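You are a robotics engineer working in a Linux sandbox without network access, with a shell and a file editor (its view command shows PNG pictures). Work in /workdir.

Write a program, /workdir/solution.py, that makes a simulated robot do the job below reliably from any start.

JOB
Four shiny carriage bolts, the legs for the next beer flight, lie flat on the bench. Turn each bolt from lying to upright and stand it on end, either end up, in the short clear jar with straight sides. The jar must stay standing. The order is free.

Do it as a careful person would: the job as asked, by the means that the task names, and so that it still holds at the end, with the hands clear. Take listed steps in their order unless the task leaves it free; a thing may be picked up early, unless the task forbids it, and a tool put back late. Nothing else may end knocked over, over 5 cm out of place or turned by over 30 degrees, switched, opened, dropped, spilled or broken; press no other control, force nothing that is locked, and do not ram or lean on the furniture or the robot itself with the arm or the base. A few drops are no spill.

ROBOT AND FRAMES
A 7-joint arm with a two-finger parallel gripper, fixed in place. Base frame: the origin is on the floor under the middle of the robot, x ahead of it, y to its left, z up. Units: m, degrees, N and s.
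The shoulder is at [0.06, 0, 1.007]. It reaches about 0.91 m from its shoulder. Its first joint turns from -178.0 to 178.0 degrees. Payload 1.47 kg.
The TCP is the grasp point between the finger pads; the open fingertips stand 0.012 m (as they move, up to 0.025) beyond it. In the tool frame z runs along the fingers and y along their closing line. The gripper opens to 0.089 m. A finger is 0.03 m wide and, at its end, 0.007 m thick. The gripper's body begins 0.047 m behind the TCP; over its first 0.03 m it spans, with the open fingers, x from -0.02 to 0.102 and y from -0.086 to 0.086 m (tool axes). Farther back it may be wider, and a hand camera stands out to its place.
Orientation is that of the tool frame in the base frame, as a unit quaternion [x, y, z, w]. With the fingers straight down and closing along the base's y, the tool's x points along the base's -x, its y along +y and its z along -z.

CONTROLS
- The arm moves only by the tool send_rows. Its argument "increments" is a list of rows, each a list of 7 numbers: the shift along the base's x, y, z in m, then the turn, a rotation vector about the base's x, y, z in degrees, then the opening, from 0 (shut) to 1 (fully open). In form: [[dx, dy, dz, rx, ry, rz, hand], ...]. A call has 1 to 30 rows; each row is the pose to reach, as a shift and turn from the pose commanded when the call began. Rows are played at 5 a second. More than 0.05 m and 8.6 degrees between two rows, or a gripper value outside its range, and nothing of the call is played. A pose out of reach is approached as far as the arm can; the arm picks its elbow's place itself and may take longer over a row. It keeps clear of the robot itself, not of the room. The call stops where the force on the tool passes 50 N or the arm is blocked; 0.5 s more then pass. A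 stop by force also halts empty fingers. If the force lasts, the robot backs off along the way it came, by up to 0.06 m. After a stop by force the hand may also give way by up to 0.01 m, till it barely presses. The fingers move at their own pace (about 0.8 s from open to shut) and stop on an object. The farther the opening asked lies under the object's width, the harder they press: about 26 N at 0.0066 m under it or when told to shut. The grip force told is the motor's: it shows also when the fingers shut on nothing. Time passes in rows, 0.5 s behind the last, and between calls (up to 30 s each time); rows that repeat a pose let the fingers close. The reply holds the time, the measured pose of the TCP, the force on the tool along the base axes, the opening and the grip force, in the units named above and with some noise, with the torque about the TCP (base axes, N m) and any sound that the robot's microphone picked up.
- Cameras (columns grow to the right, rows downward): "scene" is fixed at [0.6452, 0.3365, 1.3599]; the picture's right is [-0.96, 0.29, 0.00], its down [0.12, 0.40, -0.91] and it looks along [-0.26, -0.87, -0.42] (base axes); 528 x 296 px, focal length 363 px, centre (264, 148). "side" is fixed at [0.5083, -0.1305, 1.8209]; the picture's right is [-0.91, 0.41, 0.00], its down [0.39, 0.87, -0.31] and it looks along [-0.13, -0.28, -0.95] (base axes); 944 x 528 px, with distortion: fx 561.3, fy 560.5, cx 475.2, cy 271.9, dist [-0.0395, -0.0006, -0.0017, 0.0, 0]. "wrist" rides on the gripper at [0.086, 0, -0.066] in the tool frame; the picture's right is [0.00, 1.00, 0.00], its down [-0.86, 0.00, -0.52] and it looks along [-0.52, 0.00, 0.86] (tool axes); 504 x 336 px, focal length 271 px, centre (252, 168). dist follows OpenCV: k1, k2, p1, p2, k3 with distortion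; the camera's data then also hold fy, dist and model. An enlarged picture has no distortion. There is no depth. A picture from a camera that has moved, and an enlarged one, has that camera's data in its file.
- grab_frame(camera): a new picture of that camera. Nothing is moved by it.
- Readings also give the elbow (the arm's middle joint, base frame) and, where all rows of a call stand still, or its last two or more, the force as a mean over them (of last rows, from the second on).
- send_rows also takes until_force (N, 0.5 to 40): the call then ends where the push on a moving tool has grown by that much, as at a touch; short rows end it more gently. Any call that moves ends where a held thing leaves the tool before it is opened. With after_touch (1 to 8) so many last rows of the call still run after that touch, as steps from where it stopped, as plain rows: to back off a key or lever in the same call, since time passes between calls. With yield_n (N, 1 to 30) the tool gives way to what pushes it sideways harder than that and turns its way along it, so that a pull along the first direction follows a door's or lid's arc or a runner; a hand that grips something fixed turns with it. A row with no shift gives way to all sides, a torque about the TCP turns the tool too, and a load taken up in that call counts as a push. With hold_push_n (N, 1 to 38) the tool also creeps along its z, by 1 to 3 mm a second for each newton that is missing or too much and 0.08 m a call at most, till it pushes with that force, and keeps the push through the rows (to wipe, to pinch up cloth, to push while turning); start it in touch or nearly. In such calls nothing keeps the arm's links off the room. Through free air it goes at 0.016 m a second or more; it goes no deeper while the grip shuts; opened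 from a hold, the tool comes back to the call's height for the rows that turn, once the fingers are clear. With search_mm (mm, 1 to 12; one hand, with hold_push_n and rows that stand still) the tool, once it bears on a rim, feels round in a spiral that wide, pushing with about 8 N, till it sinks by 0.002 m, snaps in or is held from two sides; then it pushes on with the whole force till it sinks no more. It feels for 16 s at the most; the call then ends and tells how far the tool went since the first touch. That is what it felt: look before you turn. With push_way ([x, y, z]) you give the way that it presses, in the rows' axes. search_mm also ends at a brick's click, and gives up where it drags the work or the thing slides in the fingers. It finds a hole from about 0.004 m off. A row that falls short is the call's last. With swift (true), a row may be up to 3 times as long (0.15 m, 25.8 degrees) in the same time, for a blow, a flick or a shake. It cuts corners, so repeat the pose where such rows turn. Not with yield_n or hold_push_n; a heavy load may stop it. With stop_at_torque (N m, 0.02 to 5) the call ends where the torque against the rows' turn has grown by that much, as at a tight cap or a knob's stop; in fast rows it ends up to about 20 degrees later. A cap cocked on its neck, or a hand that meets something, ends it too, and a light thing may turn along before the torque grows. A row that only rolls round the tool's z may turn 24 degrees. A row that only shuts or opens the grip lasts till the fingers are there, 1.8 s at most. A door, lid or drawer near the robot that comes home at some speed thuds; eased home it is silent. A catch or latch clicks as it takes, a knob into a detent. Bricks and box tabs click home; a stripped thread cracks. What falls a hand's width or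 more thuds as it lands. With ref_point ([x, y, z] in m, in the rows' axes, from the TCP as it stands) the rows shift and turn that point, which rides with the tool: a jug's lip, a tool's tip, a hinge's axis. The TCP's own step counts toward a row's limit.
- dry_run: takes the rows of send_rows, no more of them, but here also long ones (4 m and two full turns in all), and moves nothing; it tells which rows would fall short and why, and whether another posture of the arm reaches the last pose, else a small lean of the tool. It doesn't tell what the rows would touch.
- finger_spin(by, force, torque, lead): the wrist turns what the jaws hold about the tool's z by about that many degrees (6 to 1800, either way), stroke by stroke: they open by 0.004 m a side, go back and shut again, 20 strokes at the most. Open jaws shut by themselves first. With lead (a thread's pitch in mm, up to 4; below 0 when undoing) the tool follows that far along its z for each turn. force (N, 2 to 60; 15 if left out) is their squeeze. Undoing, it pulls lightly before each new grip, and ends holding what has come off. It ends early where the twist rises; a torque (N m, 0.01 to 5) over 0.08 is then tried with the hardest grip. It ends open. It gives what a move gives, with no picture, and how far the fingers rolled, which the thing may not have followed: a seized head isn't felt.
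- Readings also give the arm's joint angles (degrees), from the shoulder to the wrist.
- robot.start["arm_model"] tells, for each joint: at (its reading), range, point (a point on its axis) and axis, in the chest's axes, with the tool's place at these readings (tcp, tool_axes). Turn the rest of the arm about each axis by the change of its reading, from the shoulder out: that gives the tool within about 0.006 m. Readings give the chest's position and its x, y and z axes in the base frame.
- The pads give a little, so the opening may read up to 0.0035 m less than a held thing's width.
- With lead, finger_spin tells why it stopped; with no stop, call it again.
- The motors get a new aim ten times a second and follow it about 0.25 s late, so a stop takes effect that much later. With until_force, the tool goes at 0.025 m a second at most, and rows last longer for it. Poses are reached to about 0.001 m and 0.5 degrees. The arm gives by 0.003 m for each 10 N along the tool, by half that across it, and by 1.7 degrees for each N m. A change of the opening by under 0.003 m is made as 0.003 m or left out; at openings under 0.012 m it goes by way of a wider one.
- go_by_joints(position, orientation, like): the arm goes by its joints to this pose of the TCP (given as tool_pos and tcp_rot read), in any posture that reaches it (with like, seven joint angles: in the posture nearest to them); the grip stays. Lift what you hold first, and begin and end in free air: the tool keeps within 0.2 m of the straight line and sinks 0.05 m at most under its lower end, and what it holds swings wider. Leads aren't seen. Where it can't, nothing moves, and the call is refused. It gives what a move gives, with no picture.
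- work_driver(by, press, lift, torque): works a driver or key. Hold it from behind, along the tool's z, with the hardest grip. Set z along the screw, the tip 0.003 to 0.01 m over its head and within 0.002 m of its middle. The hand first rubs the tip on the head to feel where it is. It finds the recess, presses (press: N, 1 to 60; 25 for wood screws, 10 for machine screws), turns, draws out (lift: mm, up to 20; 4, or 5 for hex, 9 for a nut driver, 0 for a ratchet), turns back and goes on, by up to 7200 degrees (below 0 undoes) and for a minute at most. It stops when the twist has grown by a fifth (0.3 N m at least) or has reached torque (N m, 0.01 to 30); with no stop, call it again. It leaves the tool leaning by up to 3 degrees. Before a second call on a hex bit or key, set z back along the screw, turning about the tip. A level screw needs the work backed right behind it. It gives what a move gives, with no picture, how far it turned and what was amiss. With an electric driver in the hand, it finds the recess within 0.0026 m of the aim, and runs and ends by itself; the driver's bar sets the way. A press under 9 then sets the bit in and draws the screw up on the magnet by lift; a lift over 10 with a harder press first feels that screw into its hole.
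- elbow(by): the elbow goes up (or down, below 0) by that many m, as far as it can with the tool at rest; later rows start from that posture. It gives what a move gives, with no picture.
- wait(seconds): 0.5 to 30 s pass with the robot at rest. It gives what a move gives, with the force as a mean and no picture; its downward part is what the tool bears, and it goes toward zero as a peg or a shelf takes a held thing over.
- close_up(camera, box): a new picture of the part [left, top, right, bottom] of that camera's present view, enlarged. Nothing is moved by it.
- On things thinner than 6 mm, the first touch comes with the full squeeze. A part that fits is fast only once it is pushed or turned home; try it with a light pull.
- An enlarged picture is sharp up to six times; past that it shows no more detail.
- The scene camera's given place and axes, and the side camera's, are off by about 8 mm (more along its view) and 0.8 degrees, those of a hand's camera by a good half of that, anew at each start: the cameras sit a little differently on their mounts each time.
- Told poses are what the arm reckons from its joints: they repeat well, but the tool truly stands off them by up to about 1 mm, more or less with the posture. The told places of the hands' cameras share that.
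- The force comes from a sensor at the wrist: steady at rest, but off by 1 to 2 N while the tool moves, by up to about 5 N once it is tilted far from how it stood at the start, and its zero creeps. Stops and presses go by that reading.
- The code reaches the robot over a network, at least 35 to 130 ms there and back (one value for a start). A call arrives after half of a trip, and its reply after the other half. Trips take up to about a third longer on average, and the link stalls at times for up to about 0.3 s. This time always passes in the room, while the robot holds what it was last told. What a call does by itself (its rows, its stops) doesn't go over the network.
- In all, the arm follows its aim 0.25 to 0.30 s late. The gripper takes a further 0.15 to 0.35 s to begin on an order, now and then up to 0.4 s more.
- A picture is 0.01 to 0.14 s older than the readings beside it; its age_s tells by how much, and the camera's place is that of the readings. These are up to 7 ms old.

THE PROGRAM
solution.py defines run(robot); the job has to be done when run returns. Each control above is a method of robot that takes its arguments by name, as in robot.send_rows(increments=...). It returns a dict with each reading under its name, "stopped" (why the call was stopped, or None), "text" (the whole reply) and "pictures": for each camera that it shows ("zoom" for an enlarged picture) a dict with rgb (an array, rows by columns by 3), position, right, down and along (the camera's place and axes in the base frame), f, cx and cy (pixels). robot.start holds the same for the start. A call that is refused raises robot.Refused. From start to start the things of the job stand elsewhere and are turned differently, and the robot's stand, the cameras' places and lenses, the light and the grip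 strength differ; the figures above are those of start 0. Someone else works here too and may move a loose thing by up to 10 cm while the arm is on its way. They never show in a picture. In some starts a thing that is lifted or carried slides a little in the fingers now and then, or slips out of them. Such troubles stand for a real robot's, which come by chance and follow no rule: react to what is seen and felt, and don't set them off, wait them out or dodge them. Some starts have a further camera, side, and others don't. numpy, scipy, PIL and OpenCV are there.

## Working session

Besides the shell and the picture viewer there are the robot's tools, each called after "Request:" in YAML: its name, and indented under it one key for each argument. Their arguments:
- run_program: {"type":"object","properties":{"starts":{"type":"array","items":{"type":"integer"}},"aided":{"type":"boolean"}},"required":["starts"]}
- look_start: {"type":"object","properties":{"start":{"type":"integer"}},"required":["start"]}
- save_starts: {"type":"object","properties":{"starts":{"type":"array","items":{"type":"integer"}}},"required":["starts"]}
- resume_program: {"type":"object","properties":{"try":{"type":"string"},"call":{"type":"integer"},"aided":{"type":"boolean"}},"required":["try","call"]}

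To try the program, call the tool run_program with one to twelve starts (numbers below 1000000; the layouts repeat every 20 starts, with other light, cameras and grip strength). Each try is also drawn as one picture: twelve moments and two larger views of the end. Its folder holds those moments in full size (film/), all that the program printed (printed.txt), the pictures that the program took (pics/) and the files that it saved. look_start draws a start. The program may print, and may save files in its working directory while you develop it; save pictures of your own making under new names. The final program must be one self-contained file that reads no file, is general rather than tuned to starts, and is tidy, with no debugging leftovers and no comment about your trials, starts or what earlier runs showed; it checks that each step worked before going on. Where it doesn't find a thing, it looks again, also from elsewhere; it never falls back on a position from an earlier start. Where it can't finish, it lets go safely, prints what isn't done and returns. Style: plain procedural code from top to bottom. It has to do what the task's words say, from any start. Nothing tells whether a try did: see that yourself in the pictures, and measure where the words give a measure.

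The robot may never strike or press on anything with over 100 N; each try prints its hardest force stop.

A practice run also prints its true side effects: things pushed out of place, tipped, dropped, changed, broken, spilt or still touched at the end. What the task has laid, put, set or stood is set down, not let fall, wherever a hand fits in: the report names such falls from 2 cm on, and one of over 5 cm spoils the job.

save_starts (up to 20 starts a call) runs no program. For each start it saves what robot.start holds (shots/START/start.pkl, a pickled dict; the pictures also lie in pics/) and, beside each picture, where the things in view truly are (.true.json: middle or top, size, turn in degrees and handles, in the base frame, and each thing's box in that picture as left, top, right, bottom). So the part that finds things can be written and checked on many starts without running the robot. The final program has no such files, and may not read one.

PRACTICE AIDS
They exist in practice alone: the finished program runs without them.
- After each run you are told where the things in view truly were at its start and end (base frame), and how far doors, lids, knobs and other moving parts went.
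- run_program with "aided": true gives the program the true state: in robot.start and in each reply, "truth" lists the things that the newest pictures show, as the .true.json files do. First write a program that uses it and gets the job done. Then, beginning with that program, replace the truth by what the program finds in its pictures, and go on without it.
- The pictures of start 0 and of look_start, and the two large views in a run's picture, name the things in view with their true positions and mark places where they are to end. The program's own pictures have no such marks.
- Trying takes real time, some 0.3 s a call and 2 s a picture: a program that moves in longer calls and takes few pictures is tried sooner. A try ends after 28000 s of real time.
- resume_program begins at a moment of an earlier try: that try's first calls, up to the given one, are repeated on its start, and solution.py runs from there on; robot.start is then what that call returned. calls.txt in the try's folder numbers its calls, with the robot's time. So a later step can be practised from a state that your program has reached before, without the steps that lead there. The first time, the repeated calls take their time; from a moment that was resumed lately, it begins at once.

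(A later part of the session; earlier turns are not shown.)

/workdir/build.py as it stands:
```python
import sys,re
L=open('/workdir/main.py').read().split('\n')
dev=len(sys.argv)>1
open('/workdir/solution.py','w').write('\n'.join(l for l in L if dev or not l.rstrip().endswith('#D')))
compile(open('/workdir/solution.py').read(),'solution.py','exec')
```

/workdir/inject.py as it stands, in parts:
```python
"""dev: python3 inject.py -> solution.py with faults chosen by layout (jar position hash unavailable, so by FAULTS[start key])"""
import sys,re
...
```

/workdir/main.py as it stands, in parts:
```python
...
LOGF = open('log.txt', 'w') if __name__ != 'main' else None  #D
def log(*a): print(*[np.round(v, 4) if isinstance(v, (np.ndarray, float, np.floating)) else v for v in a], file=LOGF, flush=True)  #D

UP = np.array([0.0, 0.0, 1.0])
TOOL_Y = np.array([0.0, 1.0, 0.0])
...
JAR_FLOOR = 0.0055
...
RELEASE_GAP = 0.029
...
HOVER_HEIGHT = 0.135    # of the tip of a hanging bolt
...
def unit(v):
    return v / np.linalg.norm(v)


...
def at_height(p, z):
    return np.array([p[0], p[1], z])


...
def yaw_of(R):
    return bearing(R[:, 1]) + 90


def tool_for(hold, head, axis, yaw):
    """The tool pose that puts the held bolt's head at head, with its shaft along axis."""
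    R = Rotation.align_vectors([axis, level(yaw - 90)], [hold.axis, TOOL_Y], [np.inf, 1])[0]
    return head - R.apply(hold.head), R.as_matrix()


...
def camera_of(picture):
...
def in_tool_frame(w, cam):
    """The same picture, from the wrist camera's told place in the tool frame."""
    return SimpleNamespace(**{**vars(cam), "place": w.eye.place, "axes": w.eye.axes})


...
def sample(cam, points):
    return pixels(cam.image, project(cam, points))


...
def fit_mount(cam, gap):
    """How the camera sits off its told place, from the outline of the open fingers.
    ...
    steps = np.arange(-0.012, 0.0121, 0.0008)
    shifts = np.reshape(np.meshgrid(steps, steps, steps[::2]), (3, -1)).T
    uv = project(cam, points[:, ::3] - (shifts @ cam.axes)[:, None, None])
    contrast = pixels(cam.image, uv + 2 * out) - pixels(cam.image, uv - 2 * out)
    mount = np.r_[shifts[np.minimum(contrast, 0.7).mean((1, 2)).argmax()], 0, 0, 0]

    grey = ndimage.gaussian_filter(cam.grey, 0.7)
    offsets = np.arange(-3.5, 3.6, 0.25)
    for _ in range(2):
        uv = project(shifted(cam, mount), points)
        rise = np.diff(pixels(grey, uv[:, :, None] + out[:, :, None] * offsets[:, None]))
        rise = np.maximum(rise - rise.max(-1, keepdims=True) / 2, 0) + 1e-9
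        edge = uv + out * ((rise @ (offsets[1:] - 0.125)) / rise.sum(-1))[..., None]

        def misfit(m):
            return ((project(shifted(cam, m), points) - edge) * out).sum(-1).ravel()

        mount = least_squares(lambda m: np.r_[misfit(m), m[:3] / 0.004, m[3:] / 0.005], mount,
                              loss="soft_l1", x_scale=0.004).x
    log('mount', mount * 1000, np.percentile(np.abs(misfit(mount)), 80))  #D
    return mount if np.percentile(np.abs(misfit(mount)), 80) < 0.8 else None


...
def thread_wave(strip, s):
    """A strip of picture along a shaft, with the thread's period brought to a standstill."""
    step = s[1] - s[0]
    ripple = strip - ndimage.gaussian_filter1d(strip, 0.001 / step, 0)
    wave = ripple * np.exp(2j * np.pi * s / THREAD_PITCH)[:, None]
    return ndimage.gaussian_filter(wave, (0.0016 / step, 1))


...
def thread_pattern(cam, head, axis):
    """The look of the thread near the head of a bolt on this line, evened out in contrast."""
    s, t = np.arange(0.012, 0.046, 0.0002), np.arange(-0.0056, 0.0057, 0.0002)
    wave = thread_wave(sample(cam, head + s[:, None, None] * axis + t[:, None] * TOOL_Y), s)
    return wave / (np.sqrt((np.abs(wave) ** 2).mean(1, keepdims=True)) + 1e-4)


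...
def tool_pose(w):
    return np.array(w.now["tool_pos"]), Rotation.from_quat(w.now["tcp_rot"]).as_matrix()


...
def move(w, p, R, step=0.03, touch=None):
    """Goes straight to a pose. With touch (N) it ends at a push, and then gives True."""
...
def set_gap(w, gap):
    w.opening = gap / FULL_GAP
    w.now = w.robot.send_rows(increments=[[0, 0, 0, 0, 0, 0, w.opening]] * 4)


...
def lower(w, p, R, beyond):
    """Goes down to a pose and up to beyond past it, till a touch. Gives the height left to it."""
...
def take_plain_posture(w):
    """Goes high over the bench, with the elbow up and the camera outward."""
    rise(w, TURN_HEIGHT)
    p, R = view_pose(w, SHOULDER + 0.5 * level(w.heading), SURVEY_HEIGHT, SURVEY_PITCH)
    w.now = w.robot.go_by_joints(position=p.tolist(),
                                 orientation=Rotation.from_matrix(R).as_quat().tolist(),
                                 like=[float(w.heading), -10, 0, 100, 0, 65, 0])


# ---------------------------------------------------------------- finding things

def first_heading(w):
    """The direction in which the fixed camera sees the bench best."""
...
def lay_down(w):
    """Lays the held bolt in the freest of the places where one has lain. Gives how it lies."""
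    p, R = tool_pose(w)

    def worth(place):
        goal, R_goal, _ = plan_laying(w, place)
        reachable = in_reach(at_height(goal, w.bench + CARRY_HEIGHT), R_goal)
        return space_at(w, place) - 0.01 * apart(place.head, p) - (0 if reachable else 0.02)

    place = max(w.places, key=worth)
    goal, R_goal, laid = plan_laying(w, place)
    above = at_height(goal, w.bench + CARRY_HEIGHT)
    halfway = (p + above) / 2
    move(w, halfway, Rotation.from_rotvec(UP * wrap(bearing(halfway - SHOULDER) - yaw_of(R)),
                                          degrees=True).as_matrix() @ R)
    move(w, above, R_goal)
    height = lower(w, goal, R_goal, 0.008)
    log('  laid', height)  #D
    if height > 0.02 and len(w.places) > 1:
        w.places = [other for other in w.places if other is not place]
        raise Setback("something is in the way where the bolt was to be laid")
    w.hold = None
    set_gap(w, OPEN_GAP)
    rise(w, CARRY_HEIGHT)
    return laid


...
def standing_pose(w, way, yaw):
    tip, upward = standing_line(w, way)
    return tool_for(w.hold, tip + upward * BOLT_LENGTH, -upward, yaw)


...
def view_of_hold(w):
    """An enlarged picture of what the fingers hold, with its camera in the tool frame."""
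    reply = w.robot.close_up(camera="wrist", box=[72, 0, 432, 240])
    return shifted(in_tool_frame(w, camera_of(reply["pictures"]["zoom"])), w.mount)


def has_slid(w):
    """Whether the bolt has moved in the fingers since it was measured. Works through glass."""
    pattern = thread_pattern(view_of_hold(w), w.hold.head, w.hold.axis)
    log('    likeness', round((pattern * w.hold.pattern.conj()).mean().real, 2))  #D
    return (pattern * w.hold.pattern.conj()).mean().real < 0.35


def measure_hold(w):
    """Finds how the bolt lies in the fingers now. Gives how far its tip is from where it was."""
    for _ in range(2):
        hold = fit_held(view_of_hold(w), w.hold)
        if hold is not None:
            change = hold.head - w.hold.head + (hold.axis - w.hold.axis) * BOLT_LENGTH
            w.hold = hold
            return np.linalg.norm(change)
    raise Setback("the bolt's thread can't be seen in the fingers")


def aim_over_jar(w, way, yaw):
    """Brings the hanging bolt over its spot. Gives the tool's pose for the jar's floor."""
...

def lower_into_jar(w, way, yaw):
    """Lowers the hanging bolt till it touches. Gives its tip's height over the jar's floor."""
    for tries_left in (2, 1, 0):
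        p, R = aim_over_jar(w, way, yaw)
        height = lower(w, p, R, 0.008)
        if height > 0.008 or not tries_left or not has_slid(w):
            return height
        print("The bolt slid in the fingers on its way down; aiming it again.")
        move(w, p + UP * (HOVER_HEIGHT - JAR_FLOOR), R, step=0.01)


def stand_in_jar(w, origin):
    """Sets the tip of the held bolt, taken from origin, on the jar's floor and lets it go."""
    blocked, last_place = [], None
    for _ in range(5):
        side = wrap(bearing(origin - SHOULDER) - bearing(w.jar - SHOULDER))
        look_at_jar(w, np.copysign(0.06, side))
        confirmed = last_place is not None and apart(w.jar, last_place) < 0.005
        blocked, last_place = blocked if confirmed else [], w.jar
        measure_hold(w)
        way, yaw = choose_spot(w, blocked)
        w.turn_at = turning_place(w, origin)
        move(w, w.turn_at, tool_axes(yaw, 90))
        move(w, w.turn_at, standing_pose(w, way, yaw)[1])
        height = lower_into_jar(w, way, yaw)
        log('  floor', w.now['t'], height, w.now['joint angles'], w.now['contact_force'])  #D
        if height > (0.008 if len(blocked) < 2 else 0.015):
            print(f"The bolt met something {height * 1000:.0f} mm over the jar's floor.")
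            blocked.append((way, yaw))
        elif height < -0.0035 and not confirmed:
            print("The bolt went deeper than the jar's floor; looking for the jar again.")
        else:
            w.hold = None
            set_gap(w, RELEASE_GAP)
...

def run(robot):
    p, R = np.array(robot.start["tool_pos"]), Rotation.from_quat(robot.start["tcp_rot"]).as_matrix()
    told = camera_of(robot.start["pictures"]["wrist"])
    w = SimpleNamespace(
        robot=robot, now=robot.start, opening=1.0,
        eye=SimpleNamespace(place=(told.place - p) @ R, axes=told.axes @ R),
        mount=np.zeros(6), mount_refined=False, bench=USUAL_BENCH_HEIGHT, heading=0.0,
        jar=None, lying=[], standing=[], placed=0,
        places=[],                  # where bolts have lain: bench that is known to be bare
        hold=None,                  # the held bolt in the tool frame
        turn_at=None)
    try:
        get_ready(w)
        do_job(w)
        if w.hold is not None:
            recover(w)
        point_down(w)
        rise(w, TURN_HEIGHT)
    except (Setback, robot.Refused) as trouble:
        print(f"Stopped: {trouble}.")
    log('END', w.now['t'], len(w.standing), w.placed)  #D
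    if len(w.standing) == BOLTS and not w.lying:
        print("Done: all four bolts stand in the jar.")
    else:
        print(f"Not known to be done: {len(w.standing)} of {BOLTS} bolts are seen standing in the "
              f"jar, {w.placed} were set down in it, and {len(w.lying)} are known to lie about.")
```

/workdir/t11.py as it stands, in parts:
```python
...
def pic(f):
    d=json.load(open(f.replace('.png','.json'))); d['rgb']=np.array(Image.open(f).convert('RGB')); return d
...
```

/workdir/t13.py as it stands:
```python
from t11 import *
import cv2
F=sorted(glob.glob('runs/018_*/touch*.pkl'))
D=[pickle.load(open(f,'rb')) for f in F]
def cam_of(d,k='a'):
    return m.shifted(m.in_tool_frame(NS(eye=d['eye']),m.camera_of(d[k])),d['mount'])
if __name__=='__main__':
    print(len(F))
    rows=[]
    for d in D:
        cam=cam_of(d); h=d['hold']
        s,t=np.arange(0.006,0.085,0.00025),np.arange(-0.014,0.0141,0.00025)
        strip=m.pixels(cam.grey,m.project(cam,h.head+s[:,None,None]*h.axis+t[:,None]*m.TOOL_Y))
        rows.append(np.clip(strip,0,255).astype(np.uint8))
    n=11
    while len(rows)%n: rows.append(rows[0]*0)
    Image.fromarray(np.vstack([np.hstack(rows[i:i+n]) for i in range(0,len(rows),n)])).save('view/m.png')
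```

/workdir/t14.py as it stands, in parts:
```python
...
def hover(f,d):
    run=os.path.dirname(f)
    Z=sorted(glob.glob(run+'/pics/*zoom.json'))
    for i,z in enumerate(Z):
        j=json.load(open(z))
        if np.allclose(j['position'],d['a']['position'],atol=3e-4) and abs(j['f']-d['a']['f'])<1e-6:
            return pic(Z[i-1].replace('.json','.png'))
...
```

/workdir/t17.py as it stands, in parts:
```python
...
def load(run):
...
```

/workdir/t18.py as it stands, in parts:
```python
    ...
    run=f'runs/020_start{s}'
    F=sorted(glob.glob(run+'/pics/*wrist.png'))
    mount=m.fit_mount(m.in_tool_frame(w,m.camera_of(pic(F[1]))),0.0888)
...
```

```bash
cd /workdir && cat > t19.py <<'E'
from t14 import *
A=pickle.load(open('pairs020.pkl','rb'))
for f,d in zip(F,D):
    d['h']=hover(f,d); h=d['hold']; ca=cam_of(d,'h')
    A.append((f[5:],ca,cam_of(d,'b'),h))
d=dict(D[0]); d['h']=pic('runs/017_start57/pics/063_zoom.png'); d['mount']=np.array([-1.5997,1.4182,-3.2062,-5.4758,-0.7068,10.0325])/1000
d['b']=pic('runs/017_start57/pics/083_zoom.png')
A.append(('57 late',cam_of(d,'h'),cam_of(d,'b'),NS(head=np.array([-0.0043,-0.0001,0.0169]),axis=np.array([0.772,0.066,0.632]))))
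tilts=np.arange(-0.14,0.141,0.004)
R=[]
for n,ca,cb,h in A:
    P=m.thread_pattern(ca,h.head,h.axis).conj()
    C=np.array([abs((m.thread_pattern(cb,h.head,h.axis+k*m.TOOL_Y)*P).mean()) for k in tilts]); i=C.argmax()
    R.append((n,tilts[i],C[i],C[len(C)//2]))
for r in R:
    if abs(r[1])>0.009 or r[2]<0.66: print('%s tilt %.3f corr %.2f at0 %.2f'%r)
print(len(R))
E
python3 t19.py
```

```text
020_start100 061 tilt 0.028 corr 0.66 at0 0.62
020_start100 071 tilt 0.104 corr 0.35 at0 0.30
020_start100 193 tilt -0.020 corr 0.72 at0 0.68
020_start101 141 tilt -0.012 corr 0.77 at0 0.76
020_start102 198 tilt 0.036 corr 0.65 at0 0.62
020_start102 207 tilt 0.096 corr 0.81 at0 0.36
020_start104 143 tilt -0.020 corr 0.78 at0 0.77
020_start104 180 tilt -0.016 corr 0.71 at0 0.67
020_start117 142 tilt -0.020 corr 0.76 at0 0.75
020_start119 209 tilt 0.016 corr 0.75 at0 0.60
018_start57/touch076.pkl tilt -0.008 corr 0.64 at0 0.63
018_start64/touch271.pkl tilt -0.012 corr 0.82 at0 0.82
018_start73/touch145.pkl tilt -0.056 corr 0.72 at0 0.23
018_start77/touch199.pkl tilt -0.016 corr 0.73 at0 0.71
57 late tilt 0.052 corr 0.67 at0 0.53
76
```

```bash
cd /workdir && python3 - <<'E'
s=open('main.py').read()
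a='''    wave = thread_wave(sample(cam, head + s[:, None, None] * axis + t[:, None] * TOOL_Y), s)
'''
b='''    across = unit(TOOL_Y - axis * axis[1])
    wave = thread_wave(sample(cam, head + s[:, None, None] * axis + t[:, None] * across), s)
'''
assert a in s
open('main.py','w').write(s.replace(a,b))
t=open('t19.py').read().replace("h.axis+k*m.TOOL_Y)","m.unit(h.axis+k*m.TOOL_Y))").replace("abs(r[1])>0.009","abs(r[1])>0.007")
open('t19.py','w').write(t)
E
python3 t19.py
```

```text
020_start100 061 tilt 0.036 corr 0.66 at0 0.62
020_start100 071 tilt 0.112 corr 0.61 at0 0.30
020_start100 193 tilt -0.016 corr 0.70 at0 0.68
020_start102 198 tilt 0.016 corr 0.64 at0 0.62
020_start102 207 tilt 0.064 corr 0.85 at0 0.36
020_start104 180 tilt -0.016 corr 0.73 at0 0.67
020_start119 209 tilt 0.016 corr 0.75 at0 0.60
018_start57/touch076.pkl tilt -0.008 corr 0.65 at0 0.64
018_start57/touch270.pkl tilt -0.008 corr 0.80 at0 0.78
018_start64/touch271.pkl tilt -0.008 corr 0.82 at0 0.82
018_start73/touch145.pkl tilt -0.056 corr 0.85 at0 0.23
018_start77/touch199.pkl tilt -0.016 corr 0.75 at0 0.72
57 late tilt 0.068 corr 0.74 at0 0.53
76
```

```bash
cd /workdir && python3 - <<'E'
s=open('main.py').read()
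def rep(a,b):
    global s
    assert s.count(a)==1,(s.count(a),a)
    s=s.replace(a,b)
i=s.index('def has_slid(w):'); j=s.index('def measure_hold(w):')
s=s[:i]+'''def sideways_tilt(w):
    """How far (in radians) the bolt has tilted in the fingers, as seen even through the jar."""
    cam, tilts = view_of_hold(w), np.arange(-0.14, 0.141, 0.004)
    patterns = [thread_pattern(cam, w.hold.head, unit(w.hold.axis + tilt * TOOL_Y))
                for tilt in tilts]
    likeness = np.abs(np.mean(patterns * w.hold.pattern.conj(), (1, 2)))
    log('    tilt', tilts[likeness.argmax()], round(likeness.max(), 2))  #D
    return tilts[likeness.argmax()] if likeness.max() > 0.5 else 0.0


'''+s[j:]
i=s.index('def lower_into_jar(w, way, yaw):'); j=s.index('def stand_in_jar(w, origin):')
s=s[:i]+'''def straighten(w, way, yaw):
    """With the bolt's tip on the jar's floor, makes up for a slide on the way down."""
    for _ in range(3):
        tilt = sideways_tilt(w)
        if abs(tilt) < 0.022:
            return
        print(f"The bolt tilted by {abs(np.degrees(tilt)):.0f} degrees in the fingers.")
        w.hold.axis = unit(w.hold.axis + tilt * TOOL_Y)
        p, R = tool_pose(w)
        move(w, p + UP * 0.004, R)
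        goal, R_goal = standing_pose(w, way, yaw)
        move(w, at_height(goal, p[2] + 0.004), R_goal, step=0.002)
        lower(w, goal, R_goal, 0.008)


'''+s[j:]
rep('''        height = lower_into_jar(w, way, yaw)
''','''        height = lower(w, *aim_over_jar(w, way, yaw), 0.008)
''')
rep('''        else:
            w.hold = None
            set_gap(w, RELEASE_GAP)
''','''        else:
            straighten(w, way, yaw)
            w.hold = None
            set_gap(w, RELEASE_GAP)
''')
rep('''    w.now = w.robot.go_by_joints(position=p.tolist(),
                                 orientation=Rotation.from_matrix(R).as_quat().tolist(),
                                 like=[float(w.heading), -10, 0, 100, 0, 65, 0])
''','''    try:
        w.now = w.robot.go_by_joints(position=p.tolist(),
                                     orientation=Rotation.from_matrix(R).as_quat().tolist(),
                                     like=[float(w.heading), -10, 0, 100, 0, 65, 0])
    except w.robot.Refused:
        move(w, p, R)
''')
open('main.py','w').write(s)
E
sed -n 44,54p runs/020_start100/calls.txt; sed -n 122,134p runs/020_start105/calls.txt; grep -n "send_rows\|close_up" runs/020_start102/calls.txt | sed -n '/^16[0-9]\|^17[0-9]/p' | head -22
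```

```text
44 62.2 s close_up
45 64.8 s send_rows
46 64.9 s close_up
47 66.1 s send_rows
48 71.6 s send_rows
49 74.7 s send_rows
50 74.7 s close_up
51 78.3 s send_rows
52 78.4 s close_up
53 79.6 s send_rows
54 79.7 s close_up
122 219.2 s send_rows
123 221.1 s send_rows
124 223.0 s send_rows
125 224.9 s send_rows
126 227.9 s send_rows
127 233.2 s send_rows
128 235.8 s send_rows
129 235.9 s grab_frame
130 236.1 s close_up
131 238.6 s send_rows
132 240.2 s send_rows
133 241.8 s go_by_joints
134 244.8 s send_rows
160:160 292.9 s close_up
161:161 294.1 s send_rows
162:162 299.6 s send_rows
163:163 302.6 s send_rows
164:164 302.6 s close_up
165:165 306.2 s send_rows
166:166 306.3 s close_up
167:167 307.5 s send_rows
168:168 307.5 s close_up
169:169 308.7 s send_rows
170:170 314.2 s send_rows
171:171 317.1 s send_rows
172:172 317.1 s close_up
173:173 320.7 s send_rows
174:174 320.7 s close_up
175:175 321.9 s send_rows
176:176 322.0 s close_up
177:177 323.2 s send_rows
178:178 328.7 s send_rows
179:179 331.4 s send_rows
```

```bash
cd /workdir && python3 - <<'E'
s=open('main.py').read()
a=s[s.index('    try:\n        w.now = w.robot.go_by_joints'):s.index('\n\n# ---------------------------------------------------------------- finding things')]
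b='''    for _ in range(2):
        try:
            w.now = w.robot.go_by_joints(position=p.tolist(),
                                         orientation=Rotation.from_matrix(R).as_quat().tolist(),
                                         like=[float(w.heading), -10, 0, 100, 0, 65, 0])
            return
        except w.robot.Refused:
            move(w, p, R)
'''
s=s.replace(a,b); open('main.py','w').write(s)
E
cat > probe.py <<'E'
import sys
from t11 import *
run=sys.argv[1]
F=sorted(glob.glob(run+'/pics/*wrist.png'))
mount=m.fit_mount(m.in_tool_frame(w,m.camera_of(pic(F[1]))),0.0888)
if mount is None: mount=m.fit_mount(m.in_tool_frame(w,m.camera_of(pic(F[2]))),0.0888)
s=open('main.py').read()
s=s[:s.index('def run(robot):')]
s+='''
def show(w, tag):
    g=w.robot.grab_frame(camera="wrist"); r=w.now
    print(tag, r["t"], r["tool_pos"], r["finger_gap"], r["contact_force"], 'tilt', sideways_tilt(w) if w.hold else None)
    for t in g["truth"]:
        if ('carriage' in t['name'] and t['centre'][2]>0.9): print('   ',t['centre'],t['tilt'])
def run(robot):
    global standing_pose
    p, R = np.array(robot.start["tool_pos"]), Rotation.from_quat(robot.start["tcp_rot"]).as_matrix()
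    told = camera_of(robot.grab_frame(camera="wrist")["pictures"]["wrist"])
    w = SimpleNamespace(robot=robot, now=robot.start, opening=0.0,
        eye=SimpleNamespace(place=(told.place - p) @ R, axes=told.axes @ R),
        mount=np.array(%s), bench=0.86,
        hold=SimpleNamespace(head=np.array([-0.005,0,0.017]),axis=np.array([np.sin(1.1),0,np.cos(1.1)]),gap=0.022))
    measure_hold(w); measure_hold(w)
    head=p+R@w.hold.head-UP*(HOVER_HEIGHT-JAR_FLOOR); axis=R@w.hold.axis; yaw=yaw_of(R)
    standing_pose=lambda w,way,y: tool_for(w.hold,head,axis,yaw)
    print('planned centre',(head+0.054*axis).round(4))
    g,Rg=standing_pose(w,0,0)
    move(w,g+UP*0.012,Rg,0.02,4); show(w,'above')
    print('height',lower(w,g,Rg,0.008)); show(w,'touch')
    straighten(w,0,0); show(w,'straightened')
    w.hold=None; set_gap(w,RELEASE_GAP); p,R=tool_pose(w); move(w,p-axis*0.04,R,step=0.008); show(w,'released')
''' % mount.tolist()
open('solution.py','w').write(s)
E
python3 probe.py runs/020_start100
```

```text
(no output)
```

Request:
resume_program:
  try: "020_start100"
  call: 55
  aided: true

```text
start 100: the program ran to its end; ended at 100 s after 20 calls; force stops 0; side effects: none; picture: runs/021_start100/film.png
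truly, at the start (base frame, m): new carriage bolt middle [0.673, -0.249, 0.868], turned -135.0 degrees; finish jar middle [0.564, -0.433, 0.902], turned -24.0 degrees; new carriage bolt middle [0.588, -0.334, 0.868], turned -135.0 degrees; new carriage bolt middle [0.404, -0.517, 0.868], turned -135.0 degrees; new carriage bolt middle [0.32, -0.602, 0.868], turned -135.0 degrees
truly, at the end (base frame, m): new carriage bolt middle [0.561, -0.449, 0.922], turned -22.0 degrees; finish jar middle [0.564, -0.433, 0.902], turned -24.0 degrees; new carriage bolt middle [0.588, -0.334, 0.868], turned -135.0 degrees; new carriage bolt middle [0.404, -0.517, 0.868], turned -135.0 degrees; new carriage bolt middle [0.32, -0.602, 0.868], turned -135.0 degrees; second clamp stud middle [0.682, -0.619, 0.934], slid to 0.0 (shut 0.0, open 0.003); second hold-down clamp middle [0.691, -0.627, 0.948], turned to 0.0 degrees (shut 0.0, open 90.0); start button middle [0.525, -0.659, 0.926], slid to -0.0 (shut 0.0, open 0.003); router power switch middle [0.569, -0.703, 0.932], turned to 0.0 degrees (shut 0.0, open 90.0); stop button middle [0.482, -0.701, 0.935], slid to 0.0 (shut 0.0, open 0.005); program dial middle [0.531, -0.742, 0.932], turned to 0.0 degrees (shut 0.0, open 90.0); first hold-down clamp middle [0.939, -0.38, 0.948], turned to 0.0 degrees (shut 0.0, open 90.0); collet nut middle [0.852, -0.753, 1.02], turned to 0.0 degrees (shut 0.0, open 360.0); router spindle middle [0.853, -0.754, 1.093], slid to 0.0 (shut 0.0, open 0.067)
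truly, parts that move: start button slides from 0 (shut) to 3 (open) mm: -0 at the start, -0 to -0 on the way, -0 at the end; stop button slides from 0 (shut) to 5 (open) mm: 0 at the start, 0 to 0 on the way, 0 at the end; router power switch turns from 0 (shut) to 90 (open) degrees: 0 at the start, 0 to 0 on the way, 0 at the end; program dial turns from 0 (shut) to 90 (open) degrees: 0 at the start, 0 to 0 on the way, 0 at the end; second hold-down clamp turns from 0 (shut) to 90 (open) degrees: 0 at the start, 0 to 0 on the way, 0 at the end; first hold-down clamp turns from 0 (shut) to 90 (open) degrees: 0 at the start, 0 to 0 on the way, 0 at the end; top supply drawer slides from 0 (shut) to 360 (open) mm: 0 at the start, 0 to 0 on the way, 0 at the end; router spindle slides from 0 (shut) to 67 (open) mm: 0 at the start, 0 to 0 on the way, 0 at the end
planned centre [ 0.5609 -0.4482  0.9214]
above 87.1 [0.5635, -0.4381, 0.993] 0.0212 [-1.2, 0.3, -1.1] tilt 0.12400000000000022
    [0.567, -0.449, 0.934] 9
height -0.00010090344056323808
touch 91.3 [0.5635, -0.4387, 0.9806] 0.0212 [-0.8, 0.1, 0.2] tilt 0.11200000000000021
    [0.567, -0.45, 0.922] 9
The bolt tilted by 6 degrees in the fingers.
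straightened 95.6 [0.5644, -0.4384, 0.9814] 0.0212 [-1.2, -0.2, 0.3] tilt 0.004000000000000115
    [0.561, -0.448, 0.922] 6
released 99.8 [0.5631, -0.4428, 1.0209] 0.0288 [-1.4, 0.0, -0.2] tilt None
    [0.561, -0.449, 0.922] 8
```

```bash
cd /workdir && python3 probe.py runs/020_start102
```

```text
(no output)
```

Request:
resume_program:
  try: "020_start102"
  call: 169
  aided: true

```text
start 102: the program ran to its end; ended at 326 s after 19 calls; force stops 0; side effects: none; picture: runs/022_start102/film.png
truly, at the start (base frame, m): new carriage bolt middle [0.602, -0.178, 0.868], turned -135.0 degrees; finish jar middle [0.443, -0.166, 0.902], turned 106.0 degrees; new carriage bolt middle [0.518, -0.263, 0.868], turned -135.0 degrees; new carriage bolt middle [0.334, -0.447, 0.868], turned -135.0 degrees; new carriage bolt middle [0.249, -0.532, 0.868], turned -135.0 degrees
truly, at the end (base frame, m): new carriage bolt middle [0.427, -0.164, 0.922], turned 9.0 degrees; finish jar middle [0.443, -0.166, 0.902], turned 106.0 degrees; new carriage bolt middle [0.445, -0.15, 0.922], turned 0.0 degrees; new carriage bolt middle [0.44, -0.183, 0.922], turned -12.0 degrees; new carriage bolt middle [0.459, -0.172, 0.922], turned -32.0 degrees
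truly, parts that move: start button slides from 0 (shut) to 3 (open) mm: -0 at the start, -0 to -0 on the way, -0 at the end; second hold-down clamp turns from 0 (shut) to 90 (open) degrees: 0 at the start, 0 to 0 on the way, 0 at the end; stop button slides from 0 (shut) to 5 (open) mm: 0 at the start, 0 to 0 on the way, 0 at the end; router power switch turns from 0 (shut) to 90 (open) degrees: 0 at the start, 0 to 0 on the way, 0 at the end; program dial turns from 0 (shut) to 90 (open) degrees: 0 at the start, 0 to 0 on the way, 0 at the end; first hold-down clamp turns from 0 (shut) to 90 (open) degrees: 0 at the start, 0 to 0 on the way, 0 at the end; top supply drawer slides from 0 (shut) to 360 (open) mm: 0 at the start, 0 to 0 on the way, 0 at the end
planned centre [ 0.4481 -0.1515  0.9223]
above 314.8 [0.4523, -0.1298, 0.9887] 0.0212 [0.6, 0.5, -0.7] tilt 0.060000000000000164
    [0.427, -0.164, 0.922] 9
    [0.451, -0.152, 0.934] 8
    [0.44, -0.183, 0.922] 8
    [0.459, -0.172, 0.922] 8
height -0.0009995400513939101
touch 317.7 [0.4522, -0.13, 0.9764] 0.0212 [0.7, 0.5, 0.4] tilt 0.060000000000000164
    [0.427, -0.164, 0.922] 9
    [0.45, -0.152, 0.922] 8
    [0.44, -0.183, 0.922] 8
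    [0.459, -0.172, 0.922] 8
The bolt tilted by 3 degrees in the fingers.
straightened 321.6 [0.4524, -0.1294, 0.9766] 0.0212 [0.4, 0.5, 0.4] tilt 0.004000000000000115
    [0.427, -0.164, 0.922] 9
    [0.447, -0.151, 0.922] 7
    [0.44, -0.183, 0.922] 8
    [0.459, -0.172, 0.922] 8
released 325.8 [0.4531, -0.1248, 1.0162] 0.0288 [0.6, 0.6, -0.4] tilt None
    [0.427, -0.164, 0.922] 9
    [0.445, -0.15, 0.922] 9
    [0.44, -0.183, 0.922] 8
    [0.459, -0.172, 0.922] 8
```

```bash
cd /workdir && python3 build.py && cp main.py main_v5.py; awk 'length>100{print FILENAME": "FNR": "length}' solution.py; grep -c "#D\|LOGF" solution.py; sed -n '/^def view_of_hold/,/^# -* the job/p' solution.py; python3 - <<'E'
import ast,re
s=open('/workdir/solution.py').read(); t=ast.parse(s)
names=[n.name for n in t.body if isinstance(n,(ast.FunctionDef,ast.ClassDef))]+[x.id for n in t.body if isinstance(n,ast.Assign) for x in n.targets]
print([n for n in names if len(re.findall(r'\b'+n+r'\b',s))<2])
for f in t.body:
    if isinstance(f,ast.FunctionDef):
        st={n.id for n in ast.walk(f) if isinstance(n,ast.Name) and isinstance(n.ctx,ast.Store)}|{a.arg for a in f.args.args}
        ld={n.id for n in ast.walk(f) if isinstance(n,ast.Name) and isinstance(n.ctx,ast.Load)}
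        if st-ld-{'_'}: print(f.name,st-ld)
E
```

```text
0
def view_of_hold(w):
    """An enlarged picture of what the fingers hold, with its camera in the tool frame."""
    reply = w.robot.close_up(camera="wrist", box=[72, 0, 432, 240])
    return shifted(in_tool_frame(w, camera_of(reply["pictures"]["zoom"])), w.mount)


def sideways_tilt(w):
    """How far (in radians) the bolt has tilted in the fingers, as seen even through the jar."""
    cam, tilts = view_of_hold(w), np.arange(-0.14, 0.141, 0.004)
    patterns = [thread_pattern(cam, w.hold.head, unit(w.hold.axis + tilt * TOOL_Y))
                for tilt in tilts]
    likeness = np.abs(np.mean(patterns * w.hold.pattern.conj(), (1, 2)))
    return tilts[likeness.argmax()] if likeness.max() > 0.5 else 0.0


def measure_hold(w):
    """Finds how the bolt lies in the fingers now. Gives how far its tip is from where it was."""
    for _ in range(2):
        hold = fit_held(view_of_hold(w), w.hold)
        if hold is not None:
            change = hold.head - w.hold.head + (hold.axis - w.hold.axis) * BOLT_LENGTH
            w.hold = hold
            return np.linalg.norm(change)
    raise Setback("the bolt's thread can't be seen in the fingers")


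def aim_over_jar(w, way, yaw):
    """Brings the hanging bolt over its spot. Gives the tool's pose for the jar's floor."""
    measure_hold(w)
    slid = np.inf
    for _ in range(5):
        p, R = standing_pose(w, way, yaw)
        move(w, p + UP * (HOVER_HEIGHT - JAR_FLOOR), R, step=0.02)
        if slid < 0.002:
            return p, R
        slid = measure_hold(w)
    raise Setback("the bolt keeps sliding in the fingers")


def straighten(w, way, yaw):
    """With the bolt's tip on the jar's floor, makes up for a slide on the way down."""
    for _ in range(3):
        tilt = sideways_tilt(w)
        if abs(tilt) < 0.022:
            return
        print(f"The bolt tilted by {abs(np.degrees(tilt)):.0f} degrees in the fingers.")
        w.hold.axis = unit(w.hold.axis + tilt * TOOL_Y)
        p, R = tool_pose(w)
        move(w, p + UP * 0.004, R)
        goal, R_goal = standing_pose(w, way, yaw)
        move(w, at_height(goal, p[2] + 0.004), R_goal, step=0.002)
        lower(w, goal, R_goal, 0.008)


def stand_in_jar(w, origin):
    """Sets the tip of the held bolt, taken from origin, on the jar's floor and lets it go."""
    blocked, last_place = [], None
    for _ in range(5):
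        side = wrap(bearing(origin - SHOULDER) - bearing(w.jar - SHOULDER))
        look_at_jar(w, np.copysign(0.06, side))
        confirmed = last_place is not None and apart(w.jar, last_place) < 0.005
        blocked, last_place = blocked if confirmed else [], w.jar
        measure_hold(w)
        way, yaw = choose_spot(w, blocked)
        w.turn_at = turning_place(w, origin)
        move(w, w.turn_at, tool_axes(yaw, 90))
        move(w, w.turn_at, standing_pose(w, way, yaw)[1])
        height = lower(w, *aim_over_jar(w, way, yaw), 0.008)
        if height > (0.008 if len(blocked) < 2 else 0.015):
            print(f"The bolt met something {height * 1000:.0f} mm over the jar's floor.")
            blocked.append((way, yaw))
        elif height < -0.0035 and not confirmed:
            print("The bolt went deeper than the jar's floor; looking for the jar again.")
        else:
            straighten(w, way, yaw)
            w.hold = None
            set_gap(w, RELEASE_GAP)
            w.placed += 1
            p, R = tool_pose(w)
            move(w, p + standing_line(w, way)[1] * 0.04, R, step=0.008)
            point_down(w)
            return
        point_down(w)
    raise Setback("the bolt doesn't go down to the jar's floor")


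# ---------------------------------------------------------------- the job
[]
```

Request:
run_program:
  starts: [206,207,208,209,210,211,212,213,214,215]

```text
start 206: the program ran to its end; ended at 323 s after 174 calls; force stops 0; side effects: none; picture: runs/023_start206/film.png
truly, at the start (base frame, m): new carriage bolt middle [0.638, -0.143, 0.868], turned -135.0 degrees; finish jar middle [0.438, -0.215, 0.902], turned 167.0 degrees; new carriage bolt middle [0.553, -0.228, 0.868], turned -135.0 degrees; new carriage bolt middle [0.369, -0.411, 0.868], turned -135.0 degrees; new carriage bolt middle [0.284, -0.496, 0.868], turned -135.0 degrees; stop button middle [0.447, -0.595, 0.935], slid to 0.0 (shut 0.0, open 0.005); start button middle [0.489, -0.553, 0.926], slid to -0.0 (shut 0.0, open 0.003)
truly, at the end (base frame, m): new carriage bolt middle [0.422, -0.211, 0.922], turned 3.0 degrees; finish jar middle [0.438, -0.215, 0.902], turned 167.0 degrees; new carriage bolt middle [0.443, -0.199, 0.922], turned -10.0 degrees; new carriage bolt middle [0.433, -0.231, 0.922], turned -17.0 degrees; new carriage bolt middle [0.453, -0.222, 0.922], turned -39.0 degrees; start button middle [0.489, -0.553, 0.926], slid to -0.0 (shut 0.0, open 0.003)
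truly, parts that move: stop button slides from 0 (shut) to 5 (open) mm: 0 at the start, 0 to 0 on the way, 0 at the end; start button slides from 0 (shut) to 3 (open) mm: -0 at the start, -0 to -0 on the way, -0 at the end; second hold-down clamp turns from 0 (shut) to 90 (open) degrees: 0 at the start, 0 to 0 on the way, 0 at the end; router power switch turns from 0 (shut) to 90 (open) degrees: 0 at the start, 0 to 0 on the way, 0 at the end; program dial turns from 0 (shut) to 90 (open) degrees: 0 at the start, 0 to 0 on the way, 0 at the end; first hold-down clamp turns from 0 (shut) to 90 (open) degrees: 0 at the start, 0 to 0 on the way, 0 at the end; second clamp stud slides from 0 (shut) to 3 (open) mm: 0 at the start, 0 to 0 on the way, 0 at the end
Done: all four bolts stand in the jar.

start 207: the program ran to its end; ended at 322 s after 174 calls; force stops 0; side effects: none; picture: runs/023_start207/film.png
truly, at the start (base frame, m): new carriage bolt middle [0.602, -0.178, 0.868], turned -135.0 degrees; finish jar middle [0.422, -0.2, 0.902], turned 54.0 degrees; new carriage bolt middle [0.518, -0.263, 0.868], turned -135.0 degrees; new carriage bolt middle [0.334, -0.447, 0.868], turned -135.0 degrees; new carriage bolt middle [0.249, -0.532, 0.868], turned -135.0 degrees
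truly, at the end (base frame, m): new carriage bolt middle [0.405, -0.197, 0.922], turned 2.0 degrees; finish jar middle [0.422, -0.2, 0.902], turned 54.0 degrees; new carriage bolt middle [0.426, -0.184, 0.922], turned -44.0 degrees; new carriage bolt middle [0.416, -0.216, 0.922], turned -20.0 degrees; new carriage bolt middle [0.437, -0.207, 0.922], turned -49.0 degrees
truly, parts that move: start button slides from 0 (shut) to 3 (open) mm: -0 at the start, -0 to -0 on the way, -0 at the end; second hold-down clamp turns from 0 (shut) to 90 (open) degrees: 0 at the start, 0 to 0 on the way, 0 at the end; stop button slides from 0 (shut) to 5 (open) mm: 0 at the start, 0 to 0 on the way, 0 at the end; router power switch turns from 0 (shut) to 90 (open) degrees: 0 at the start, 0 to 0 on the way, 0 at the end; program dial turns from 0 (shut) to 90 (open) degrees: 0 at the start, 0 to 0 on the way, 0 at the end; first hold-down clamp turns from 0 (shut) to 90 (open) degrees: 0 at the start, 0 to 0 on the way, 0 at the end; top supply drawer slides from 0 (shut) to 360 (open) mm: 0 at the start, 0 to 0 on the way, 0 at the end
Done: all four bolts stand in the jar.

start 208: the program ran to its end; ended at 320 s after 174 calls; force stops 0; side effects: none; picture: runs/023_start208/film.png
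truly, at the start (base frame, m): new carriage bolt middle [0.602, -0.249, 0.868], turned -135.0 degrees; finish jar middle [0.306, -0.361, 0.902], turned -66.0 degrees; new carriage bolt middle [0.518, -0.334, 0.868], turned -135.0 degrees; new carriage bolt middle [0.334, -0.517, 0.868], turned -135.0 degrees; new carriage bolt middle [0.249, -0.602, 0.868], turned -135.0 degrees
truly, at the end (base frame, m): new carriage bolt middle [0.293, -0.349, 0.922], turned -31.0 degrees; finish jar middle [0.306, -0.361, 0.902], turned -66.0 degrees; new carriage bolt middle [0.317, -0.373, 0.922], turned -64.0 degrees; new carriage bolt middle [0.316, -0.349, 0.922], turned -42.0 degrees; new carriage bolt middle [0.294, -0.373, 0.922], turned -42.0 degrees; start button middle [0.454, -0.659, 0.926], slid to -0.0 (shut 0.0, open 0.003)
truly, parts that move: second hold-down clamp turns from 0 (shut) to 90 (open) degrees: 0 at the start, 0 to 0 on the way, 0 at the end; start button slides from 0 (shut) to 3 (open) mm: -0 at the start, -0 to -0 on the way, -0 at the end; first hold-down clamp turns from 0 (shut) to 90 (open) degrees: 0 at the start, 0 to 0 on the way, 0 at the end; router power switch turns from 0 (shut) to 90 (open) degrees: 0 at the start, 0 to 0 on the way, 0 at the end; stop button slides from 0 (shut) to 5 (open) mm: 0 at the start, 0 to 0 on the way, 0 at the end; program dial turns from 0 (shut) to 90 (open) degrees: 0 at the start, 0 to 0 on the way, 0 at the end; top supply drawer slides from 0 (shut) to 360 (open) mm: 0 at the start, 0 to 0 on the way, 0 at the end; drill chuck turns from 0 (shut) to 360 (open) degrees: 0 at the start, 0 to 0 on the way, 0 at the end
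Done: all four bolts stand in the jar.

start 209: the program ran to its end; ended at 323 s after 174 calls; force stops 0; side effects: none; picture: runs/023_start209/film.png
truly, at the start (base frame, m): new carriage bolt middle [0.673, -0.178, 0.868], turned -135.0 degrees; finish jar middle [0.489, -0.138, 0.902], turned 60.0 degrees; new carriage bolt middle [0.588, -0.263, 0.868], turned -135.0 degrees; new carriage bolt middle [0.404, -0.447, 0.868], turned -135.0 degrees; new carriage bolt middle [0.32, -0.532, 0.868], turned -135.0 degrees; start button middle [0.525, -0.588, 0.926], slid to -0.0 (shut 0.0, open 0.003); stop button middle [0.482, -0.631, 0.935], slid to 0.0 (shut 0.0, open 0.005)
truly, at the end (base frame, m): new carriage bolt middle [0.473, -0.138, 0.922], turned 7.0 degrees; finish jar middle [0.489, -0.139, 0.902], turned 60.0 degrees; new carriage bolt middle [0.491, -0.122, 0.922], turned -21.0 degrees; new carriage bolt middle [0.488, -0.156, 0.922], turned -4.0 degrees; new carriage bolt middle [0.505, -0.143, 0.922], turned -24.0 degrees
truly, parts that move: start button slides from 0 (shut) to 3 (open) mm: -0 at the start, -0 to -0 on the way, -0 at the end; stop button slides from 0 (shut) to 5 (open) mm: 0 at the start, 0 to 0 on the way, 0 at the end; router power switch turns from 0 (shut) to 90 (open) degrees: 0 at the start, 0 to 0 on the way, 0 at the end; program dial turns from 0 (shut) to 90 (open) degrees: 0 at the start, 0 to 0 on the way, 0 at the end; second hold-down clamp turns from 0 (shut) to 90 (open) degrees: 0 at the start, 0 to 0 on the way, 0 at the end; first hold-down clamp turns from 0 (shut) to 90 (open) degrees: 0 at the start, 0 to 0 on the way, 0 at the end
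Done: all four bolts stand in the jar.

start 210: the program ran to its end; ended at 325 s after 175 calls; force stops 0; side effects: none; picture: runs/023_start210/film.png
truly, at the start (base frame, m): new carriage bolt middle [0.638, -0.213, 0.868], turned -135.0 degrees; finish jar middle [0.421, -0.307, 0.902], turned -123.0 degrees; new carriage bolt middle [0.553, -0.298, 0.868], turned -135.0 degrees; new carriage bolt middle [0.369, -0.482, 0.868], turned -135.0 degrees; new carriage bolt middle [0.284, -0.567, 0.868], turned -135.0 degrees
truly, at the end (base frame, m): new carriage bolt middle [0.415, -0.322, 0.922], turned -24.0 degrees; finish jar middle [0.421, -0.307, 0.902], turned -123.0 degrees; new carriage bolt middle [0.422, -0.291, 0.922], turned -4.0 degrees; new carriage bolt middle [0.438, -0.307, 0.921], turned -36.0 degrees; new carriage bolt middle [0.405, -0.303, 0.922], turned 7.0 degrees; start button middle [0.489, -0.624, 0.926], slid to -0.0 (shut 0.0, open 0.003); stop button middle [0.447, -0.666, 0.935], slid to 0.0 (shut 0.0, open 0.005)
truly, parts that move: start button slides from 0 (shut) to 3 (open) mm: -0 at the start, -0 to -0 on the way, -0 at the end; stop button slides from 0 (shut) to 5 (open) mm: 0 at the start, 0 to 0 on the way, 0 at the end; second hold-down clamp turns from 0 (shut) to 90 (open) degrees: 0 at the start, 0 to 0 on the way, 0 at the end; router power switch turns from 0 (shut) to 90 (open) degrees: 0 at the start, 0 to 0 on the way, 0 at the end; program dial turns from 0 (shut) to 90 (open) degrees: 0 at the start, 0 to 0 on the way, 0 at the end; first hold-down clamp turns from 0 (shut) to 90 (open) degrees: 0 at the start, 0 to 0 on the way, 0 at the end; second clamp stud slides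 from 0 (shut) to 3 (open) mm: 0 at the start, 0 to 0 on the way, 0 at the end
Done: all four bolts stand in the jar.

start 211: the program ran to its end; ended at 332 s after 181 calls; force stops 0; side effects: none; picture: runs/023_start211/film.png
truly, at the start (base frame, m): new carriage bolt middle [0.638, -0.213, 0.868], turned -135.0 degrees; finish jar middle [0.209, -0.413, 0.902], turned 98.0 degrees; new carriage bolt middle [0.553, -0.298, 0.868], turned -135.0 degrees; new carriage bolt middle [0.369, -0.482, 0.868], turned -135.0 degrees; new carriage bolt middle [0.284, -0.567, 0.868], turned -135.0 degrees
truly, at the end (base frame, m): new carriage bolt middle [0.218, -0.427, 0.922], turned -77.0 degrees; finish jar middle [0.209, -0.413, 0.902], turned 98.0 degrees; new carriage bolt middle [0.196, -0.423, 0.922], turned -55.0 degrees; new carriage bolt middle [0.201, -0.399, 0.922], turned -46.0 degrees; new carriage bolt middle [0.224, -0.405, 0.922], turned -58.0 degrees; stop button middle [0.447, -0.666, 0.935], slid to 0.0 (shut 0.0, open 0.005); start button middle [0.489, -0.624, 0.926], slid to -0.0 (shut 0.0, open 0.003)
truly, parts that move: start button slides from 0 (shut) to 3 (open) mm: -0 at the start, -0 to -0 on the way, -0 at the end; second hold-down clamp turns from 0 (shut) to 90 (open) degrees: 0 at the start, 0 to 0 on the way, 0 at the end; stop button slides from 0 (shut) to 5 (open) mm: 0 at the start, 0 to 0 on the way, 0 at the end; router power switch turns from 0 (shut) to 90 (open) degrees: 0 at the start, 0 to 0 on the way, 0 at the end; program dial turns from 0 (shut) to 90 (open) degrees: 0 at the start, 0 to 0 on the way, 0 at the end; first hold-down clamp turns from 0 (shut) to 90 (open) degrees: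 0 at the start, 0 to 0 on the way, 0 at the end; inner cupboard door turns from 0 (shut) to 100 (open) degrees: 0 at the start, 0 to 0 on the way, 0 at the end; drill chuck turns from 0 (shut) to 360 (open) degrees: 0 at the start, 0 to 0 on the way, 0 at the end
Done: all four bolts stand in the jar.

start 212: the program ran to its end; ended at 282 s after 159 calls; force stops 0; side effects: none; picture: runs/023_start212/film.png
truly, at the start (base frame, m): new carriage bolt middle [0.673, -0.249, 0.868], turned -135.0 degrees; finish jar middle [0.42, -0.28, 0.902], turned -80.0 degrees; new carriage bolt middle [0.588, -0.334, 0.868], turned -135.0 degrees; new carriage bolt middle [0.404, -0.517, 0.868], turned -135.0 degrees; new carriage bolt middle [0.32, -0.602, 0.868], turned -135.0 degrees
truly, at the end (base frame, m): new carriage bolt middle [0.413, -0.295, 0.922], turned -24.0 degrees; finish jar middle [0.42, -0.28, 0.902], turned -80.0 degrees; new carriage bolt middle [0.426, -0.265, 0.922], turned -22.0 degrees; new carriage bolt middle [0.434, -0.289, 0.922], turned -43.0 degrees; new carriage bolt middle [0.404, -0.277, 0.922], turned -3.0 degrees
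truly, parts that move: start button slides from 0 (shut) to 3 (open) mm: -0 at the start, -0 to -0 on the way, -0 at the end; stop button slides from 0 (shut) to 5 (open) mm: 0 at the start, 0 to 0 on the way, 0 at the end; router power switch turns from 0 (shut) to 90 (open) degrees: 0 at the start, 0 to 0 on the way, 0 at the end; program dial turns from 0 (shut) to 90 (open) degrees: 0 at the start, 0 to 0 on the way, 0 at the end; second hold-down clamp turns from 0 (shut) to 90 (open) degrees: 0 at the start, 0 to 0 on the way, 0 at the end; first hold-down clamp turns from 0 (shut) to 90 (open) degrees: 0 at the start, 0 to 0 on the way, 0 at the end; top supply drawer slides from 0 (shut) to 360 (open) mm: 0 at the start, 0 to 0 on the way, 0 at the end
Done: all four bolts stand in the jar.

start 213: the program ran to its end; ended at 293 s after 161 calls; force stops 0; side effects: none; picture: runs/023_start213/film.png
truly, at the start (base frame, m): new carriage bolt middle [0.673, -0.178, 0.868], turned -135.0 degrees; finish jar middle [0.247, -0.358, 0.902], turned -114.0 degrees; new carriage bolt middle [0.588, -0.263, 0.868], turned -135.0 degrees; new carriage bolt middle [0.404, -0.447, 0.868], turned -135.0 degrees; new carriage bolt middle [0.32, -0.532, 0.868], turned -135.0 degrees
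truly, at the end (base frame, m): new carriage bolt middle [0.255, -0.373, 0.922], turned -51.0 degrees; finish jar middle [0.247, -0.358, 0.902], turned -114.0 degrees; new carriage bolt middle [0.234, -0.369, 0.922], turned -51.0 degrees; new carriage bolt middle [0.238, -0.345, 0.922], turned -40.0 degrees; new carriage bolt middle [0.26, -0.349, 0.922], turned -61.0 degrees
truly, parts that move: start button slides from 0 (shut) to 3 (open) mm: -0 at the start, -0 to -0 on the way, -0 at the end; stop button slides from 0 (shut) to 5 (open) mm: 0 at the start, 0 to 0 on the way, 0 at the end; router power switch turns from 0 (shut) to 90 (open) degrees: 0 at the start, 0 to 0 on the way, 0 at the end; program dial turns from 0 (shut) to 90 (open) degrees: 0 at the start, 0 to 0 on the way, 0 at the end; second hold-down clamp turns from 0 (shut) to 90 (open) degrees: 0 at the start, 0 to 0 on the way, 0 at the end; first hold-down clamp turns from 0 (shut) to 90 (open) degrees: 0 at the start, 0 to 0 on the way, 0 at the end; top supply drawer slides from 0 (shut) to 360 (open) mm: 0 at the start, 0 to 0 on the way, 0 at the end
Done: all four bolts stand in the jar.

start 214: the program ran to its end; ended at 323 s after 179 calls; force stops 0; side effects: none; picture: runs/023_start214/film.png
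truly, at the start (base frame, m): new carriage bolt middle [0.638, -0.213, 0.868], turned -135.0 degrees; finish jar middle [0.289, -0.384, 0.902], turned -114.0 degrees; new carriage bolt middle [0.553, -0.298, 0.868], turned -135.0 degrees; new carriage bolt middle [0.369, -0.482, 0.868], turned -135.0 degrees; new carriage bolt middle [0.284, -0.567, 0.868], turned -135.0 degrees
truly, at the end (base frame, m): new carriage bolt middle [0.277, -0.373, 0.922], turned -21.0 degrees; finish jar middle [0.289, -0.384, 0.902], turned -114.0 degrees; new carriage bolt middle [0.303, -0.394, 0.922], turned -55.0 degrees; new carriage bolt middle [0.302, -0.373, 0.922], turned -47.0 degrees; new carriage bolt middle [0.277, -0.395, 0.922], turned -34.0 degrees; start button middle [0.489, -0.624, 0.926], slid to -0.0 (shut 0.0, open 0.003); stop button middle [0.447, -0.666, 0.935], slid to 0.0 (shut 0.0, open 0.005)
truly, parts that move: start button slides from 0 (shut) to 3 (open) mm: -0 at the start, -0 to -0 on the way, -0 at the end; second hold-down clamp turns from 0 (shut) to 90 (open) degrees: 0 at the start, 0 to 0 on the way, 0 at the end; stop button slides from 0 (shut) to 5 (open) mm: 0 at the start, 0 to 0 on the way, 0 at the end; router power switch turns from 0 (shut) to 90 (open) degrees: 0 at the start, 0 to 0 on the way, 0 at the end; program dial turns from 0 (shut) to 90 (open) degrees: 0 at the start, 0 to 0 on the way, 0 at the end; first hold-down clamp turns from 0 (shut) to 90 (open) degrees: 0 at the start, 0 to 0 on the way, 0 at the end; inner cupboard door turns from 0 (shut) to 100 (open) degrees: 0 at the start, 0 to 0 on the way, 0 at the end
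Done: all four bolts stand in the jar.

start 215: the program ran to its end; ended at 341 s after 181 calls; force stops 0; side effects: none; picture: runs/023_start215/film.png
truly, at the start (base frame, m): new carriage bolt middle [0.638, -0.143, 0.868], turned -135.0 degrees; finish jar middle [0.332, -0.206, 0.902], turned -6.0 degrees; new carriage bolt middle [0.553, -0.228, 0.868], turned -135.0 degrees; new carriage bolt middle [0.369, -0.411, 0.868], turned -135.0 degrees; new carriage bolt middle [0.284, -0.496, 0.868], turned -135.0 degrees
truly, at the end (base frame, m): new carriage bolt middle [0.346, -0.215, 0.922], turned -51.0 degrees; finish jar middle [0.332, -0.206, 0.902], turned -6.0 degrees; new carriage bolt middle [0.324, -0.22, 0.922], turned -32.0 degrees; new carriage bolt middle [0.317, -0.2, 0.922], turned -13.0 degrees; new carriage bolt middle [0.34, -0.193, 0.922], turned -32.0 degrees
truly, parts that move: second hold-down clamp turns from 0 (shut) to 90 (open) degrees: 0 at the start, 0 to 0 on the way, 0 at the end; start button slides from 0 (shut) to 3 (open) mm: -0 at the start, -0 to -0 on the way, -0 at the end; stop button slides from 0 (shut) to 5 (open) mm: 0 at the start, 0 to 0 on the way, 0 at the end; router power switch turns from 0 (shut) to 90 (open) degrees: 0 at the start, 0 to 0 on the way, 0 at the end; program dial turns from 0 (shut) to 90 (open) degrees: 0 at the start, 0 to 0 on the way, 0 at the end; first hold-down clamp turns from 0 (shut) to 90 (open) degrees: 0 at the start, 0 to 0 on the way, 0 at the end; top supply drawer slides from 0 (shut) to 360 (open) mm: 0 at the start, 0 to 0 on the way, 0 at the end
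The bolt went deeper than the jar's floor; looking for the jar again.
Done: all four bolts stand in the jar.
```

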